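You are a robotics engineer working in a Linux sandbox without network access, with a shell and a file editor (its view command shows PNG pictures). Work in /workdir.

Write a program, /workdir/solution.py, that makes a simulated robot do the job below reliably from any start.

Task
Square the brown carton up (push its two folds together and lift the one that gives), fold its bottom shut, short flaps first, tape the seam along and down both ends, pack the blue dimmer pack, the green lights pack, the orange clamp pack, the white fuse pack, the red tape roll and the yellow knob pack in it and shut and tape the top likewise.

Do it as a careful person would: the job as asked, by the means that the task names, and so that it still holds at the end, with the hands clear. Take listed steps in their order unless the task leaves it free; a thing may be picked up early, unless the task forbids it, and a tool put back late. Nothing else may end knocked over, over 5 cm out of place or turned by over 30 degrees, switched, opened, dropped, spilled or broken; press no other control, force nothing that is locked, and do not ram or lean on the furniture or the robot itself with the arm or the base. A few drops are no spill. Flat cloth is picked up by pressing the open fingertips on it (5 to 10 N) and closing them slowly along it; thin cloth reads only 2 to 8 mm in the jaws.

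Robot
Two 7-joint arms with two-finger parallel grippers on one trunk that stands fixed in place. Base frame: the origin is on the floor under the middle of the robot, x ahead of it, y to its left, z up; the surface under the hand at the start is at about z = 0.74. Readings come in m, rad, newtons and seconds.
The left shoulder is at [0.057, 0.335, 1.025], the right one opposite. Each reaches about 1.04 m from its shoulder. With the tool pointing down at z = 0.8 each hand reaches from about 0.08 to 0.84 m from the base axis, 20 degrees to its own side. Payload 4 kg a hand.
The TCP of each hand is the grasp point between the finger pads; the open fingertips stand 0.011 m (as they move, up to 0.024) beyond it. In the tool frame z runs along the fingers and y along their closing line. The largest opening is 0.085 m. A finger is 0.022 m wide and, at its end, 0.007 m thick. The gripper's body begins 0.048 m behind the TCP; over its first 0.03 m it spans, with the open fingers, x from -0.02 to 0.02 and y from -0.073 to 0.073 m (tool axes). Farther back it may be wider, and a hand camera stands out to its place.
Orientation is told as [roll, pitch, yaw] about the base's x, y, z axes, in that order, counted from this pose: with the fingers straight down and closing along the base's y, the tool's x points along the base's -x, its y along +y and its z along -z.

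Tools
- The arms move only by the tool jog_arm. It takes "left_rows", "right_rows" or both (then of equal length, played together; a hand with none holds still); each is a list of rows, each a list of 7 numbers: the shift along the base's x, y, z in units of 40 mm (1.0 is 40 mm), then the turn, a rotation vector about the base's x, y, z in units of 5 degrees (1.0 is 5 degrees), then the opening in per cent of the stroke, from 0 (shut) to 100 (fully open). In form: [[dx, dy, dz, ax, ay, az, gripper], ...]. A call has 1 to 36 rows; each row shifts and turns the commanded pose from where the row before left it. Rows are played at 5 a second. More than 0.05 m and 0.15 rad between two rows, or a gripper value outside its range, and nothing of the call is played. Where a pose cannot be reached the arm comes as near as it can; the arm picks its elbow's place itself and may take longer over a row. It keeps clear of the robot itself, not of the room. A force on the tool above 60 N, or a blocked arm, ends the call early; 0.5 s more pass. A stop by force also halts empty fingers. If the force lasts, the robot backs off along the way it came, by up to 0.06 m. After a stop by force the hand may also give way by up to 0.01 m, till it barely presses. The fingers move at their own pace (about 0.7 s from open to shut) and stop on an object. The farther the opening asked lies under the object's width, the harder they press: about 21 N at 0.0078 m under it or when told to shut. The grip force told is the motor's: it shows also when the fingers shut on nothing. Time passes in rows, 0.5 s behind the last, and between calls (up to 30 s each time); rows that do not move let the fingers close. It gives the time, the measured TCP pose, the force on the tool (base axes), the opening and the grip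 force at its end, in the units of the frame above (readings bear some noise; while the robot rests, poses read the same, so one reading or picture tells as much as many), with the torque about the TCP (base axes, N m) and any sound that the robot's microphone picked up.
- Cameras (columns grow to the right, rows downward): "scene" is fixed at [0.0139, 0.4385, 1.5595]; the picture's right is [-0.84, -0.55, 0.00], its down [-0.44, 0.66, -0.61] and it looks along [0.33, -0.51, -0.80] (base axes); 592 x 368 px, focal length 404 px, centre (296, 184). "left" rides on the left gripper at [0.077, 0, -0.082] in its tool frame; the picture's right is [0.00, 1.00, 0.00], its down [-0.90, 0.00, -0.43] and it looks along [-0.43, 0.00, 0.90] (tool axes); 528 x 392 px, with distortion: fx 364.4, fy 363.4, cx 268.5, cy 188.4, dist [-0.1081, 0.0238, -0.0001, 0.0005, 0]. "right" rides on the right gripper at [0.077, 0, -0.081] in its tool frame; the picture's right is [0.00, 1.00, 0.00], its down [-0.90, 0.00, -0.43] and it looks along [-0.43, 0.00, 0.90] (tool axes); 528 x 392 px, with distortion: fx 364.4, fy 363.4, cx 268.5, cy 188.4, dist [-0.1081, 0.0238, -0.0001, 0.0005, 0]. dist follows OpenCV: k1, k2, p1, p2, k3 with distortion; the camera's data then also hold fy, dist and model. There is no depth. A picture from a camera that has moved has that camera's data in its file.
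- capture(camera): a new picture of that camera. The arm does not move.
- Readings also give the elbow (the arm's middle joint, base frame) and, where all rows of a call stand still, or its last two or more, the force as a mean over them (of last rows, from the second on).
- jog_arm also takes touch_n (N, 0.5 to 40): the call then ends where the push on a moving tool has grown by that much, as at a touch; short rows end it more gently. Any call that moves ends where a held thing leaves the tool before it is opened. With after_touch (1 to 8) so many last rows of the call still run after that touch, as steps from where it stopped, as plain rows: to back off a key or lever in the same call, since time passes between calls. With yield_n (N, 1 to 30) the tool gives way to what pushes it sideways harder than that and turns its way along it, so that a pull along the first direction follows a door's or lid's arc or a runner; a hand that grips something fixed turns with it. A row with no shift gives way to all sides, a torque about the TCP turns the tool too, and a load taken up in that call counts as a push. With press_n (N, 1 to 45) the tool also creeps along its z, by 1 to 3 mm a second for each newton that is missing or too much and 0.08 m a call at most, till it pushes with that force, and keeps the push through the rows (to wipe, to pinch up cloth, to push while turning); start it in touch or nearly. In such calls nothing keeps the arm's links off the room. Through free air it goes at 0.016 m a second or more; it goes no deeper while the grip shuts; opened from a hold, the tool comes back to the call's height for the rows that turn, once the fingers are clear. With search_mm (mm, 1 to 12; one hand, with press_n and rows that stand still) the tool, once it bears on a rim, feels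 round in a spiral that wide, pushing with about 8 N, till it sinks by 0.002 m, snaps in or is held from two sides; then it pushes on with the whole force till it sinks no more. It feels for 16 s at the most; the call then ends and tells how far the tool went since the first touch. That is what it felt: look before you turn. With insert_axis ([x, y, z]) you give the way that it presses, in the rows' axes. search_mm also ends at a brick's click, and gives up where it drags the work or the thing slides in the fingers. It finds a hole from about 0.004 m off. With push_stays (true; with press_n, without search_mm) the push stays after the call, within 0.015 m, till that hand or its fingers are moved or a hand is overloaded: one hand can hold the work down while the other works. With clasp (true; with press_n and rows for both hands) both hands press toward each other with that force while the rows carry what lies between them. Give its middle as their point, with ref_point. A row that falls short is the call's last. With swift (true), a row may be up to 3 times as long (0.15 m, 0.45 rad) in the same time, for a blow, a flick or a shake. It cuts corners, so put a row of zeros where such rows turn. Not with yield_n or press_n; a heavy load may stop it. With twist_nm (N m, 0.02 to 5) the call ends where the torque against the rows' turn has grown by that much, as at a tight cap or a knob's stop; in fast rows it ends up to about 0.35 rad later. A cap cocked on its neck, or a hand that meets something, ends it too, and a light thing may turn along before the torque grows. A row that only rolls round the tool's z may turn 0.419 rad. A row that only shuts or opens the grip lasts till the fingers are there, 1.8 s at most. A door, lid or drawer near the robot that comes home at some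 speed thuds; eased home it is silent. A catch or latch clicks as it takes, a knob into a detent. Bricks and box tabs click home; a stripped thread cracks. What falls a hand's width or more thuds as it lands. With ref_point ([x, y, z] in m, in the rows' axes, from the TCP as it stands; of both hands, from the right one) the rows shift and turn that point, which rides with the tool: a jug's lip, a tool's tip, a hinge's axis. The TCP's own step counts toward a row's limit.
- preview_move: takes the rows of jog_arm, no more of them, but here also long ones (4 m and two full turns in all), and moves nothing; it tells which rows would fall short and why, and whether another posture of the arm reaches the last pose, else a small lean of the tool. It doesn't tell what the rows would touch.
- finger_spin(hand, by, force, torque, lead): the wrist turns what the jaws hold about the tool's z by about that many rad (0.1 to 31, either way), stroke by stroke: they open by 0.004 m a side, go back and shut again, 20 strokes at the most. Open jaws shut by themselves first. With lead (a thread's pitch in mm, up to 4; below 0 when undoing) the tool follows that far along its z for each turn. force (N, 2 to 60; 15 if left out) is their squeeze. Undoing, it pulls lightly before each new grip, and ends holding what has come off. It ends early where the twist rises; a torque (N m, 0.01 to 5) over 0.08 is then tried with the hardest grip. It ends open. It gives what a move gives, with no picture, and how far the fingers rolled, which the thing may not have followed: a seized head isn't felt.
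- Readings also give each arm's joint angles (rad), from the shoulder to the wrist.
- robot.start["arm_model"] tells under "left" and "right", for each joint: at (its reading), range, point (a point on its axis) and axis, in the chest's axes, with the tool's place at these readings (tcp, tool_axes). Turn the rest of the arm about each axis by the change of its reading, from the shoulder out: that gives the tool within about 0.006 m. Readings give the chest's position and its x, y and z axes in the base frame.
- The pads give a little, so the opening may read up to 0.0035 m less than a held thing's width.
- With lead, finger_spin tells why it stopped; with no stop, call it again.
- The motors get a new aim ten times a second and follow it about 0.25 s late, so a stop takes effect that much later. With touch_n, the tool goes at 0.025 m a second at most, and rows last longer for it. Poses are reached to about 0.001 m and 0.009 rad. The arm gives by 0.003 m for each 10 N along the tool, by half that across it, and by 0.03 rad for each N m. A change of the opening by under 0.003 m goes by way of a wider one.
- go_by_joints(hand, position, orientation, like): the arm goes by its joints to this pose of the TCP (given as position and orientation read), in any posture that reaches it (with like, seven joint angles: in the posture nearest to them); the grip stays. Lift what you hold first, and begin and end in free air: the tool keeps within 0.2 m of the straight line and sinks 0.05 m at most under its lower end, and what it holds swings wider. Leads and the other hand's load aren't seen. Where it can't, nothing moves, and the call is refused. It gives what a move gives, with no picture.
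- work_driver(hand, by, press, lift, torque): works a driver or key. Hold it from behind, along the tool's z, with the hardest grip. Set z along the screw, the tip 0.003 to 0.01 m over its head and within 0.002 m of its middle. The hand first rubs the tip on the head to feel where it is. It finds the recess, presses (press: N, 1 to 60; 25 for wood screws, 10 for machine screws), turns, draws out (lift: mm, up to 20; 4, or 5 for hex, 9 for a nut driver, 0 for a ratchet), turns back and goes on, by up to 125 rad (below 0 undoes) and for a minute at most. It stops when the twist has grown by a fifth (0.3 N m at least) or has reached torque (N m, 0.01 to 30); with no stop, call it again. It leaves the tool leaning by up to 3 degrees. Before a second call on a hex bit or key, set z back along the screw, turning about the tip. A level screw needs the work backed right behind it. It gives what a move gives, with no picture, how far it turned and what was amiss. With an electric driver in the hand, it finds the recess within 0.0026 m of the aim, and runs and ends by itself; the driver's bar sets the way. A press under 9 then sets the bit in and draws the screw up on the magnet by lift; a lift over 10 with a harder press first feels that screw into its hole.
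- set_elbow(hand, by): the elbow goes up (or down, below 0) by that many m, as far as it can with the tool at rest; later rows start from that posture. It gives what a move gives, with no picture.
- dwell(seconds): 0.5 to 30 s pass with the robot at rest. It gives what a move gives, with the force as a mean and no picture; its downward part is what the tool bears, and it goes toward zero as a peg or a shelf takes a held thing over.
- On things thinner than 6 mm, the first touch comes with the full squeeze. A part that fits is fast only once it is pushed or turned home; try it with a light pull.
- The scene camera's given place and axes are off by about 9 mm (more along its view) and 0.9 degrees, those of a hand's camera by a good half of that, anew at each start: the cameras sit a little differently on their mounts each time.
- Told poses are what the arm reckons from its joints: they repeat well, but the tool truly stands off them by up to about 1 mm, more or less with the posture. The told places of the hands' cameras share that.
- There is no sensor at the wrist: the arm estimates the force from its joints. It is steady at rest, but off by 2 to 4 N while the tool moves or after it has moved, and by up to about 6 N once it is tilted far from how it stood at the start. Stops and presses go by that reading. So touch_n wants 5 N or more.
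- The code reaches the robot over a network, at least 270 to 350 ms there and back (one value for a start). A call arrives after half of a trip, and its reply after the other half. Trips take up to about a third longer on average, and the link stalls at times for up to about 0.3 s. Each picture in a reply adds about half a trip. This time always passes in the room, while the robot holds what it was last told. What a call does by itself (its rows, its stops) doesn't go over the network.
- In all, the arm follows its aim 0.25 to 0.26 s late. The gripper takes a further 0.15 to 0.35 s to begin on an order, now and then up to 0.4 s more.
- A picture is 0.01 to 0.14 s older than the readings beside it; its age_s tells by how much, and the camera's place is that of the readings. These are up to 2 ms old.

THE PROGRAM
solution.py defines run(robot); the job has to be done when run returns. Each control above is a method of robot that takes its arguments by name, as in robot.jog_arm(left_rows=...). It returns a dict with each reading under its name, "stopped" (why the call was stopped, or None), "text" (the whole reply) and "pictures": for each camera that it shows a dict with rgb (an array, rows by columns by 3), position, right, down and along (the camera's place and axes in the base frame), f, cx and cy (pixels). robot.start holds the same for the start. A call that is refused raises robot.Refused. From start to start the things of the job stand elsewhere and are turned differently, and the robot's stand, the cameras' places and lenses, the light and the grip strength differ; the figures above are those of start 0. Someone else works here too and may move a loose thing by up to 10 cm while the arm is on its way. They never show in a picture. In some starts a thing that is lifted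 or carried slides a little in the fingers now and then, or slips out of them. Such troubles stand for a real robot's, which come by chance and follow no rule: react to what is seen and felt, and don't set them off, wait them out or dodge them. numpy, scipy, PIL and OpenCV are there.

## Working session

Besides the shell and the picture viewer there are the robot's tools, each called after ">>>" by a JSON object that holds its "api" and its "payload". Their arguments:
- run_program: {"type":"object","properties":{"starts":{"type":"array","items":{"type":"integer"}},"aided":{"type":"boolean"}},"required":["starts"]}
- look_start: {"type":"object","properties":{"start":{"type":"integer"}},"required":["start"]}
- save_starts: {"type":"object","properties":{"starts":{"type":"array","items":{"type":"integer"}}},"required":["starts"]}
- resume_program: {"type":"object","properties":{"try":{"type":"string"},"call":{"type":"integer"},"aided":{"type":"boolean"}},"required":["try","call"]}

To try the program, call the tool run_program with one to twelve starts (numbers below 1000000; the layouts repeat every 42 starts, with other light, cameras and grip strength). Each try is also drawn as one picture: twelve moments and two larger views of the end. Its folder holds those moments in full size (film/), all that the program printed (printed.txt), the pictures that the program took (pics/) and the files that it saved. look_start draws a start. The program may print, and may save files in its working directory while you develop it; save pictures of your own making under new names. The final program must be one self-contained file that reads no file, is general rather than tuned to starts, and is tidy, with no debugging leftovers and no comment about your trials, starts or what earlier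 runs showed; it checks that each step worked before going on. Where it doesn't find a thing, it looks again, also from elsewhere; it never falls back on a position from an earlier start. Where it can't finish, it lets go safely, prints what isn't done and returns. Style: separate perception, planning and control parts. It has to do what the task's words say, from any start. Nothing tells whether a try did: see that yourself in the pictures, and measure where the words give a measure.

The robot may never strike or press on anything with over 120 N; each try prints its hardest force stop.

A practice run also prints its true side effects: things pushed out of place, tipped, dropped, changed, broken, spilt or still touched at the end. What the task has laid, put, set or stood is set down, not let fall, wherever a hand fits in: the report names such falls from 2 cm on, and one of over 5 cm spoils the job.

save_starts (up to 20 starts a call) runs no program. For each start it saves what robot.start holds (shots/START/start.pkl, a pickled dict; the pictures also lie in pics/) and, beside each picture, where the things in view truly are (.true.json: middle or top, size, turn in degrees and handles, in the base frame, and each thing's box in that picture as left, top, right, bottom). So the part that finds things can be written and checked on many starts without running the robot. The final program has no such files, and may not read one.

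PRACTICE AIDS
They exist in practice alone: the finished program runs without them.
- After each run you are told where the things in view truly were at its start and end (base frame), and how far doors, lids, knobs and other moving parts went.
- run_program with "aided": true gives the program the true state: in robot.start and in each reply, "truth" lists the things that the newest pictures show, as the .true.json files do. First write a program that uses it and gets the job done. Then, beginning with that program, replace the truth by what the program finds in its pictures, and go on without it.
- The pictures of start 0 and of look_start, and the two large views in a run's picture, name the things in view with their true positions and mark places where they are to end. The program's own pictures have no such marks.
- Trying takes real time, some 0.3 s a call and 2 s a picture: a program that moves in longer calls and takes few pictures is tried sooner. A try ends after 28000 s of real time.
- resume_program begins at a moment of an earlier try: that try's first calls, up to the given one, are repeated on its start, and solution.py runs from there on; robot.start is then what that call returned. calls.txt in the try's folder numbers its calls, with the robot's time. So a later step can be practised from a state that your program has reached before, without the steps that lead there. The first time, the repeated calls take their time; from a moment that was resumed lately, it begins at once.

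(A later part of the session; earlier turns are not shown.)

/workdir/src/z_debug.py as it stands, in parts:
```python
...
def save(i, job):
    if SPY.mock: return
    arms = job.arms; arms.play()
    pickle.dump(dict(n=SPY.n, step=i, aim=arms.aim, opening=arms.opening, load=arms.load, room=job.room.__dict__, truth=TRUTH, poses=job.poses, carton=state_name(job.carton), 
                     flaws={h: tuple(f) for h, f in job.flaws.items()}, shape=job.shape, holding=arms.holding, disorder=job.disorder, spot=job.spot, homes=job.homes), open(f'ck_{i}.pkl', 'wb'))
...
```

View /workdir/tmp/end_078.png

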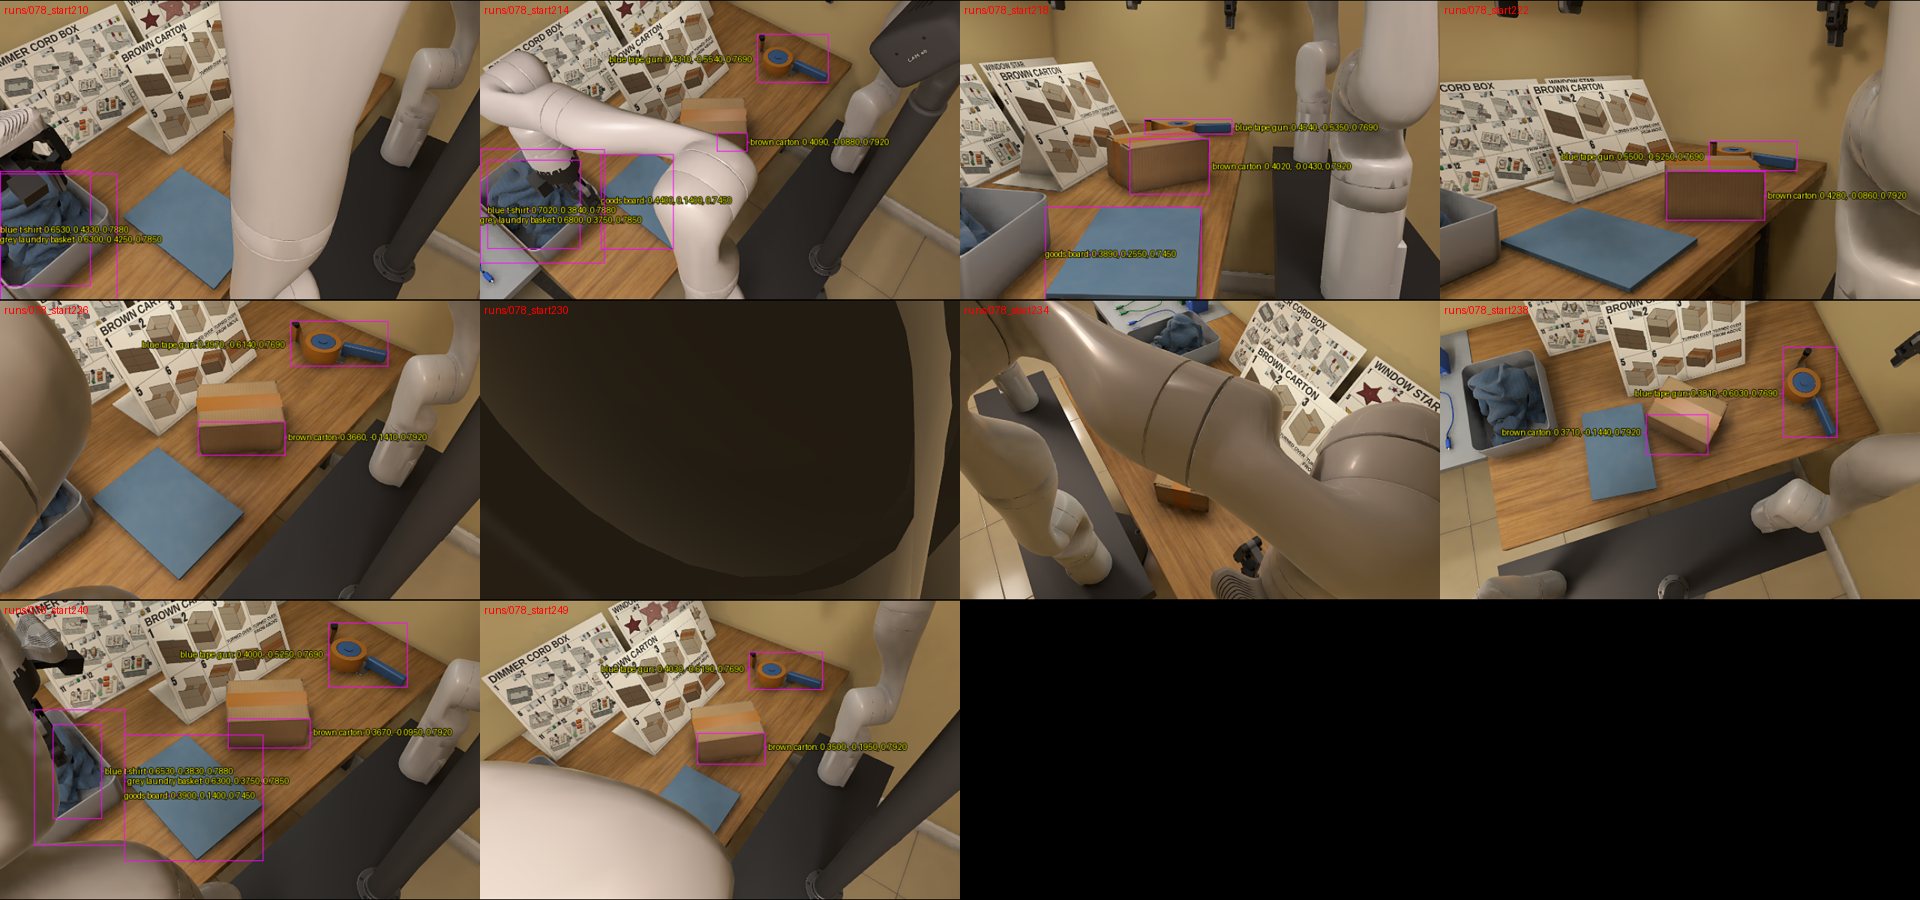

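View /workdir/tmp/last_078_0.png

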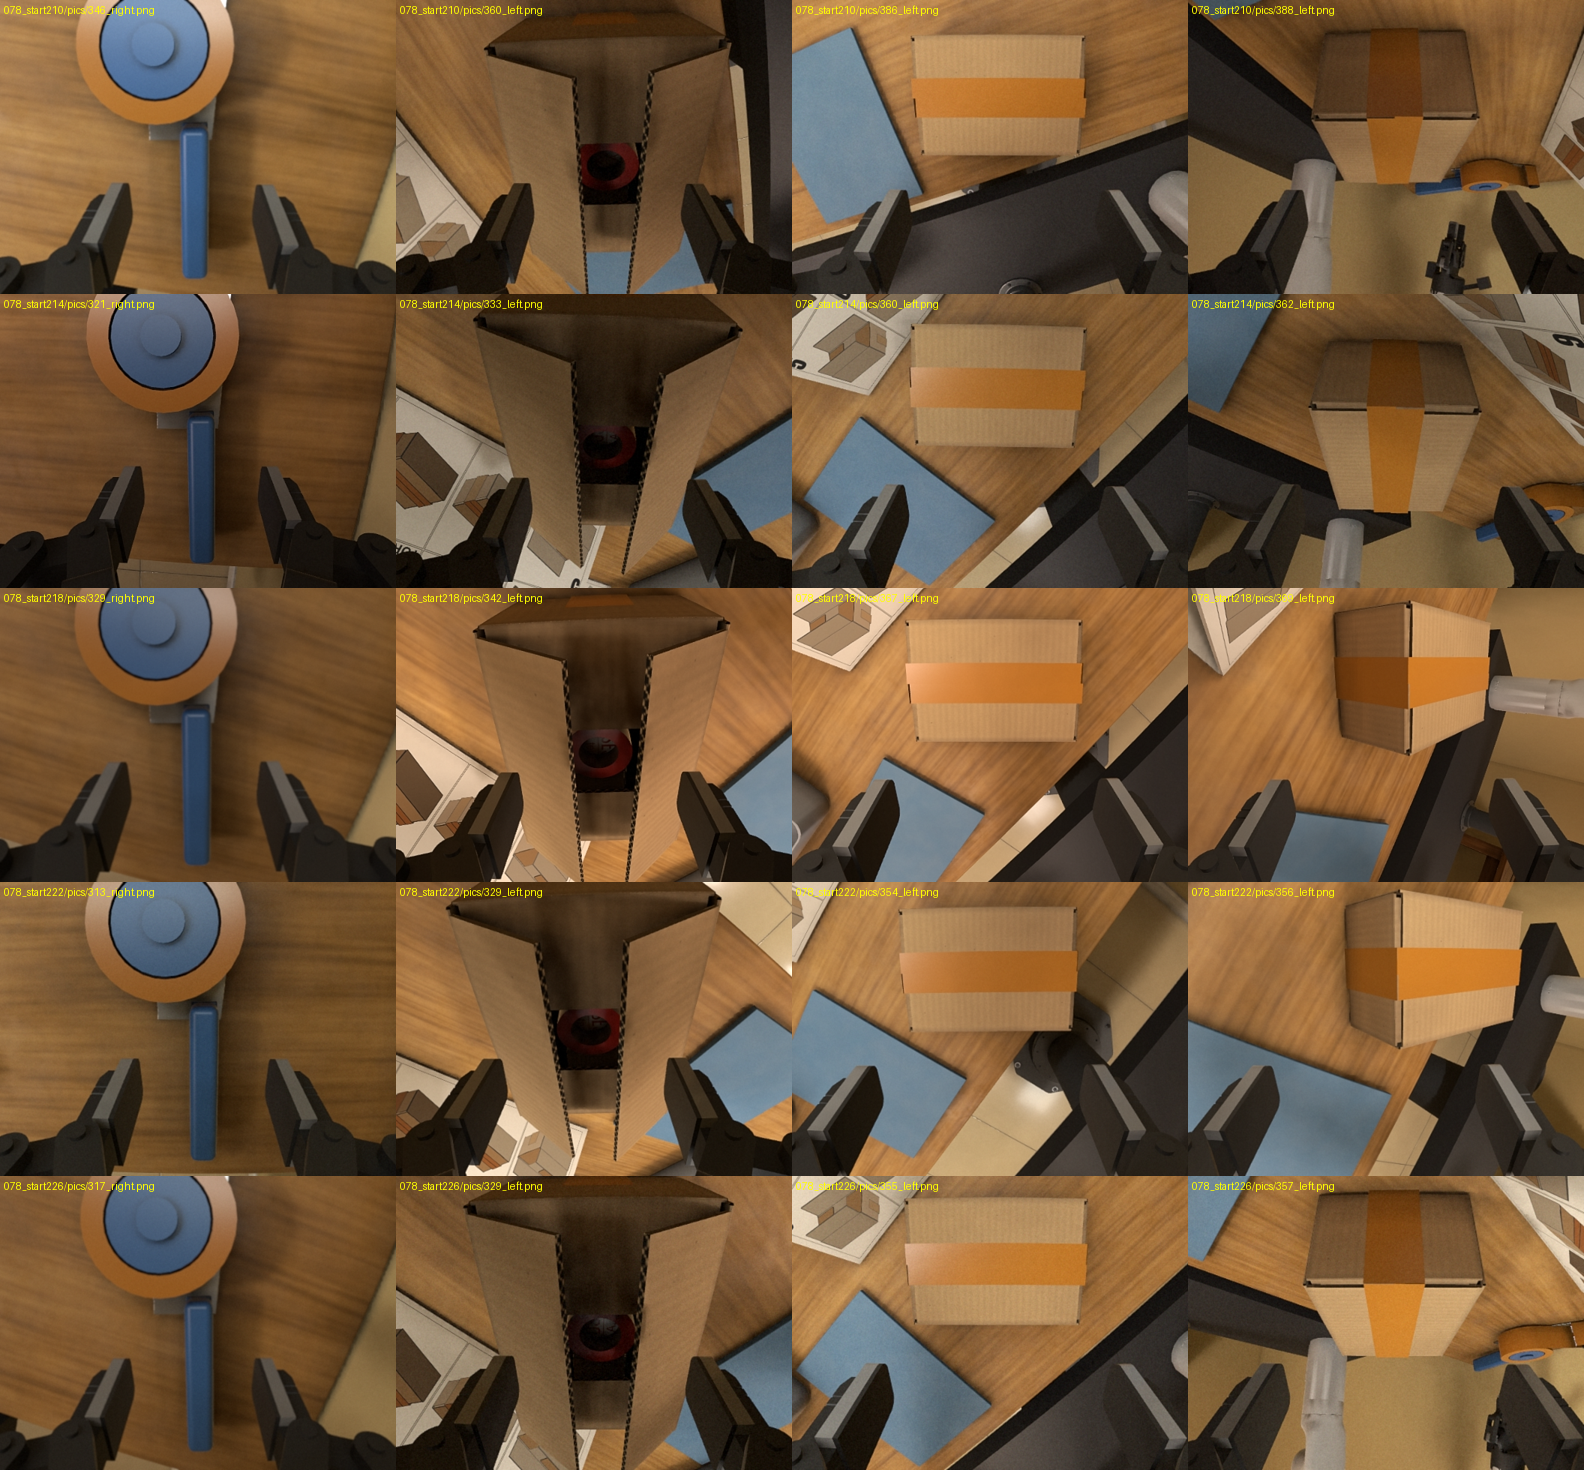

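View /workdir/tmp/last_078_1.png

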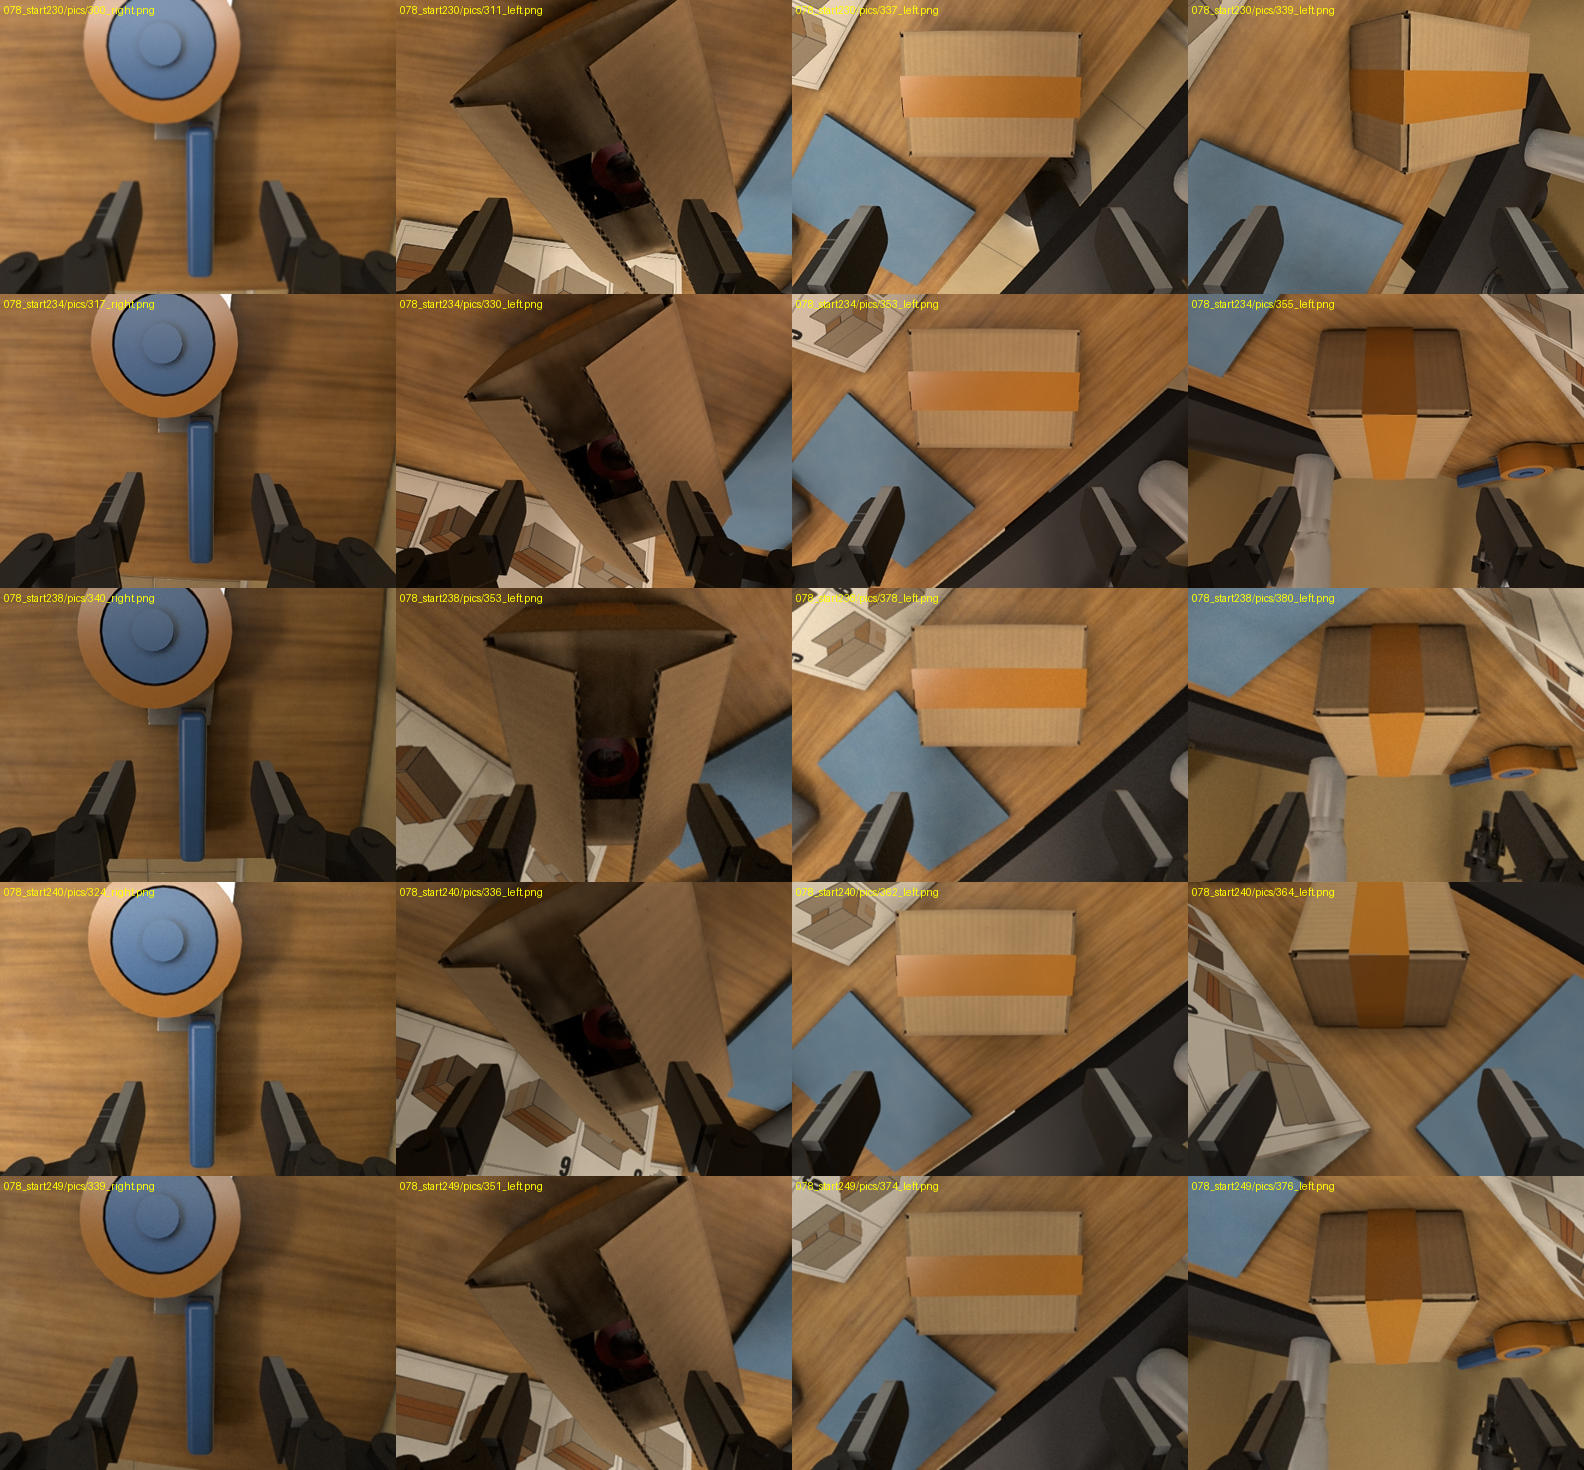

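```bash
cd /workdir && cat > tmp/allpics.py <<'E'
import glob,sys,os
from PIL import Image,ImageDraw
d=sys.argv[1]; a=int(sys.argv[2]); b=int(sys.argv[3])
ps=[p for p in sorted(glob.glob(d+'/pics/*.png')) if a<=int(os.path.basename(p)[:3])<=b]
W,H=264,196
n=7
sheet=Image.new('RGB',(W*n,H*((len(ps)+n-1)//n)))
for j,p in enumerate(ps):
    im=Image.open(p).resize((W,H))
    ImageDraw.Draw(im).text((4,4),os.path.basename(p),fill=(255,255,0))
    sheet.paste(im,((j%n)*W,(j//n)*H))
sheet.save('tmp/allpics.png')
E
python3 tmp/allpics.py runs/078_start249 120 400; grep -n "def " src/f_steps.py
```

```text
12:    def __init__(self, robot):
25:    def box(self):
28:    def note(self, thing, pose, shape=None):
34:    def free_hands(self):
37:    def park(self, *hands):
41:    def approach(self, moves, touches=(), opening=None, busy=()):
53:    def view(self, camera):
64:    def look_down(self, point, distance, yaw, hands=HANDS):
68:    def look_at(self, thing, pose, hands=HANDS, attempt=0):
74:    def find(self, thing, hands=HANDS, turn=25):
88:    def search(self, thing):
90:        def look(point, distance, yaw):
111:    def reach_for(self, thing, moves, touches, opening, hands=HANDS):
125:    def survey(self):
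129:        def look(**sights):
136:        def find_table(calibrated=False):
162:    def find_things(self, left, right):
164:        def spot(thing, views, near, reach, turn):
182:    def clearance(self, thing, pose):
188:    def easiest(self, thing, spots, costs, count=1):
203:    def spots(self, thing, yaws):
208:    def station(self, thing):
214:        def costs(pose):
223:    def tape_cost(self, pose):
228:    def grip(self, ways, width, opening=0):
237:    def slipped(self, thing):
241:    def put_back(self):
253:    def recover(self):
258:    def give_up(self):
271:    def changing(self, thing, goal, check=None):
273:        def unlike_before():
298:    def lay_ready(self):
306:            def costs(pose):
320:    def push_folds(self):
341:    def square_up(self):
347:    def carry(self, moves, thing):
358:    def stand_up(self):
361:        def costs(pose):
370:    def turn_over(self):
371:        def costs(pose):
381:    def swing_to(self, goal):
400:    def bring_back(self):
409:    def look_at_carton(self, state):
414:    def spread_long_flaps(self):
421:    def fold(self, state, push):
432:    def push_short_flaps(self):
450:    def push_flaps(self, ways):
456:    def push_long_bottom_flaps(self):
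460:    def push_long_top_flaps(self):
475:    def take_gun(self):
498:    def draw_gun(self, toward, far):
513:    def press_on(self, goal, inward, lag):
525:    def run_tape(self, hold, gun):
560:    def tape(self, thing):
571:    def fetch_gun_back(self):
577:    def check_tape(self):
589:    def uncrowded(self, good, pose, ways):
596:    def grip_good(self, good):
598:        def moves(pose):
618:    def take(self, good):
631:    def lower(self, good, ways):
642:    def pack(self, good):
662:    def retrieve(self, good):
674:    def fetch(self, good):
676:        def moves(pose):
696:    def steps(self):
713:    def do(self, name, step):
728:def run(robot):
```

View /workdir/tmp/allpics.png

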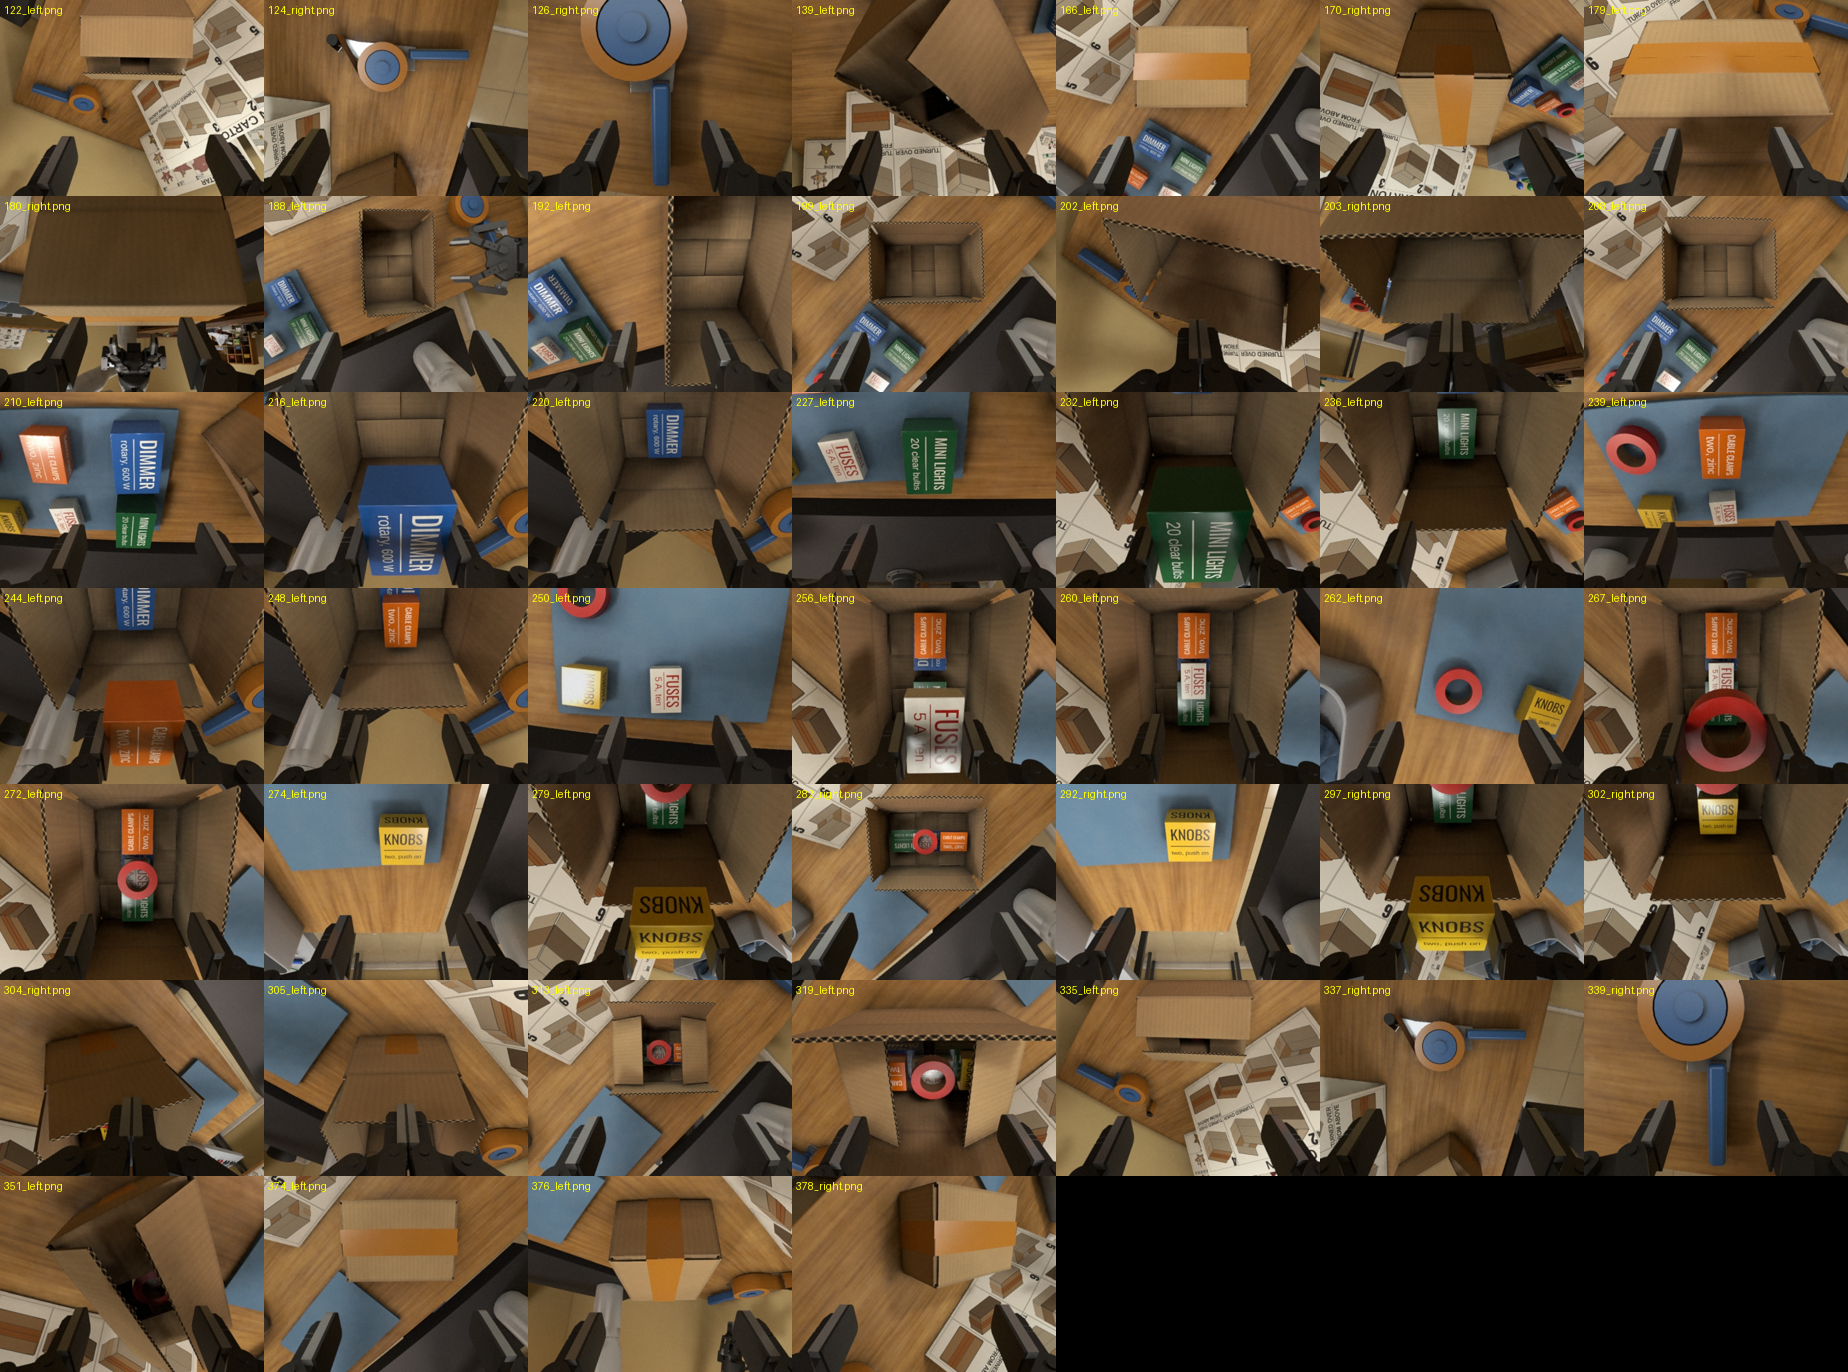

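```bash
cd /workdir && sed -n 555,740p src/f_steps.py
```

```text
                arms.move({'right': extra @ pose}, 0.03, 0.2)
                report(arms, 'cut')
        arms.add({'right': near['leave']}, 0.06).follow(steady, 'hover', 0.1).play()
        say('HEARD', arms.heard)

    def tape(self, thing):
        if self.tape_cost(self.box) > self.tape_cost(self.spot) + 6:
            self.bring_back()
        self.take_gun()
        ways = self.reach_for(self.carton, lambda pose: placed(starting_tape(), pose), ('carton',), {'left': STRADDLE_OPENING, 'right': 0})
        with self.changing(thing, self.box, self.check_tape):
            self.run_tape(ways['left'], ways['right'])
            self.note(thing, self.box)
            self.park('left')
            self.put_back()

    def fetch_gun_back(self):
        """Only needed if the gun has slipped from the hand."""
        if self.slipped(GUN):
            self.take_gun()
            self.put_back()

    def check_tape(self):
        """The tape has to lie along the seam, and down each end that a hand's camera can get a view of."""
        if seam_taped(self.sight, self.box) < 0.7 and seam_taped(self.look_at(self.carton, self.box, attempt=2), self.box) < 0.7:
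            raise Trouble('the tape does not lie along the seam')
        for end in (1, -1):
            point, out = apply(self.box, (end * END, 0, RIM - 0.02)), self.box[:3, 0] * end
            for hand in self.arms.approach([viewing(h, point, 0.24, yaw_of(self.box) + 90, out) for h in HANDS], opening=STROKE) or ():
                if leg_length(self.view(hand), self.box, end) < 0.03:
                    raise Trouble('the tape does not run down both ends')

    # -------- the goods

    def uncrowded(self, good, pose, ways):
        """Those ways to take a good for which its neighbours leave the fingers room."""
        for way in ways:
            grip, = way['grip']
            way.cost += self.planner.crowding(grip, opening_for(width_across(good, pose, grip)), ('table', GOODS_BOARD.name, good.name))
        return [way for way in ways if way.cost < BARRED]

    def grip_good(self, good):
        """Returns the way on from the grip to the good's place in the carton."""
        def moves(pose):
            ways = self.uncrowded(good, pose, packing(good, pose, self.box))
            for way in ways:
                way.cost += self.planner.squeeze([way[stage][0] for stage in ('hover', 'grip')], ('table', *AMONG_GOODS))
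            return [{hand: ways} for hand in HANDS]

        try:
            ways = self.reach_for(good, moves, ('carton', *AMONG_GOODS), opening_for(good.size[1]))
        except NoWay:
            self.fetch(good)
            raise
        try:
            self.grip(ways, good.size[1])
        except Trouble:             # it, or a neighbour, may have been moved
            self.recover()
            for other in GOODS[GOODS.index(good):]:
                self.find(other)
            raise
        return ways

    def take(self, good):
        """Take a good and bring it over its place in the carton. Returns the hand's way on from there."""
        arms, ways = self.arms, self.grip_good(good)
        (hand, way), = ways.items()
        self.loan = Loan(good, self.poses[good.name], setting_down(way['grip']), opening_for(good.size[1]))
        arms.follow(ways, 'lift', 0.15).follow(ways, 'up').follow(ways, 'over').play()
        view = self.view(hand)
        view.hide_hull(apply(arms.pose(hand) @ inverse(good_grip(good)), 1.15 * good.corners))
        if moved_by(OPEN, [view], self.box, self.shape) > 0.02:
            self.park(hand)
            ways = self.approach({hand: putting(good, self.find(OPEN), good.along)}, ('carton',))
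        return ways

    def lower(self, good, ways):
        """Lower a good on to its place; among goods in disorder, till it rests. Returns whether it got low enough."""
        arms, ((hand, way),) = self.arms, ways.items()
        depth, spare = (good.base, HEADROOM - good.base - good.size[2]) if self.disorder else (0, 0.015)
        arms.move({hand: raised(way['put'][0], -depth)}, 0.05, touch_n=10)
        report(arms, 'put')
        if place(arms.pose(hand))[2] - place(way['put'][0])[2] < spare:
            return True
        arms.follow(ways, 'over', 0.1).play()
        return False

    def pack(self, good):
        arms = self.arms
        if not (self.slipped(good) and self.retrieve(good)):
            ways, along = self.take(good), good.along
            hand, = ways
            others = [x for x in (-along, 0, 0.035, -0.035) if abs(x - along) > 0.02] * self.disorder
            with contextlib.suppress(Lost):
                while not self.lower(good, ways):
                    if not others:
                        raise Trouble('something is in its way in the carton')
                    along = others.pop(0)
                    ways = self.approach({hand: putting(good, self.box, along)}, ('carton',))
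            arms.release(hand, good.size[1] + 0.01)
            arms.follow(ways, 'clear', 0.15).play()
            slot = self.box @ good.slot(along)
            if not (lies_at(good, self.view(hand), slot) or lies_at(good, self.look_at(OPEN, self.box), slot)):
                raise Trouble('it is not to be seen in its place in the carton')
        self.room.drop(good.name)
        self.loan = None

    def retrieve(self, good):
        """Returns whether a good that has slipped away lies in the carton; if not, it is brought back to its own place."""
        self.room.drop(good.name)
        self.find(OPEN)
        if shows_inside(good, self.sight, self.box):
            self.disorder |= not lies_at(good, self.sight, self.box @ good.slot(good.along))
            return True
        pose = self.search(good)
        if pose[2, 2] < 0.9999 or offset(pose, self.homes[good.name], 0) > 0.02:
            self.fetch(good)
        return False

    def fetch(self, good):
        """Bring a good that can't be packed from where it lies back to its own place."""
        def moves(pose):
            ways = self.uncrowded(good, pose, fetching(good, pose, home))
            return [{hand: sorted(ways, key=lambda way: self.planner.ease(hand, way, NO_LOAD, touches))[:10]} for hand in HANDS]

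        arms, home, touches = self.arms, self.homes[good.name], (good.name, GOODS_BOARD.name)
        ways = self.reach_for(good, moves, touches, STROKE)
        (hand, way), = ways.items()
        width = width_across(good, self.poses[good.name], way['grip'][0])
        arms.opening[hand] = opening_for(width)
        self.loan = Loan(good, home, setting_down(way['put']), arms.opening[hand])
        self.grip(ways, width)
        arms.follow(ways, 'up').follow(ways, 'over').follow(ways, 'put', 0.04)
        arms.release(hand, self.loan.opening)
        arms.follow(ways, 'clear').play()
        self.note(good, home)
        self.find(good)
        self.loan = None

    # -------- the whole job

    def steps(self):
        step = functools.partial
        return [('find the things', self.survey),
                ('square the carton up', self.square_up),
                ('stand it bottom up', self.stand_up),
                ('fold the short bottom flaps', step(self.fold, BOTTOM_BEGUN, self.push_short_flaps)),
                ('fold the long bottom flaps', step(self.fold, BOTTOM_FOLDED, self.push_long_bottom_flaps)),
                ('tape the bottom', step(self.tape, BOTTOM_TAPED)),
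                ('put the tape gun aside', self.fetch_gun_back),
                ('turn the carton over', self.turn_over),
                *((f'pack the {good.name}', step(self.pack, good)) for good in GOODS),
                ('fold the short top flaps', step(self.fold, TOP_BEGUN, self.push_short_flaps)),
                ('fold the long top flaps', step(self.fold, TOP_FOLDED, self.push_long_top_flaps)),
                ('tape the top', step(self.tape, TOP_TAPED)),
                ('put the tape gun back', self.fetch_gun_back),
                ('take the hands away', step(self.park, *HANDS))]

    def do(self, name, step):
        """Do a step; after a mishap, take it up again."""
        for attempt in range(TRIES + 1):
            try:
                if attempt:
                    self.recover()
                return step()
            except Trouble as trouble:
                print(f'Trying again to {name}: {trouble}.')
                say('TROUBLE', [f.name for f in traceback.extract_tb(trouble.__traceback__)][1:])
                report(self.arms)
        self.recover()
        return step()


def run(robot):
    job = Job(robot)
    steps = job.steps()
    for i, (name, step) in enumerate(steps):
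        try:
            job.do(name, step)
        except (Trouble, robot.Refused) as trouble:
            job.give_up()
            print(f'Could not {name}: {trouble}. Not done: {"; ".join(name for name, _ in steps[i:])}.')
            return
    print('The carton is packed, shut and taped.')
```

```bash
cd /workdir && cat > tmp/check10.py <<'E'
import glob,sys,os
from PIL import Image,ImageDraw
ds=sorted(glob.glob('runs/%s_start*'%sys.argv[1]))
W,H=264,196
for half in (0,1):
    sheet=Image.new('RGB',(W*7,H*5))
    for i,d in enumerate(ds[half*5:half*5+5]):
        ps=sorted(glob.glob(d+'/pics/*.png'))
        sel=ps[-13:-7]+ps[-1:]
        for j,p in enumerate(sel):
            im=Image.open(p).resize((W,H))
            ImageDraw.Draw(im).text((4,4),p[9:].replace('pics/',''),fill=(255,255,0))
            sheet.paste(im,(j*W,i*H))
    sheet.save('tmp/chk_%d.png'%half)
E
python3 tmp/check10.py 078
```

```text
(no output)
```

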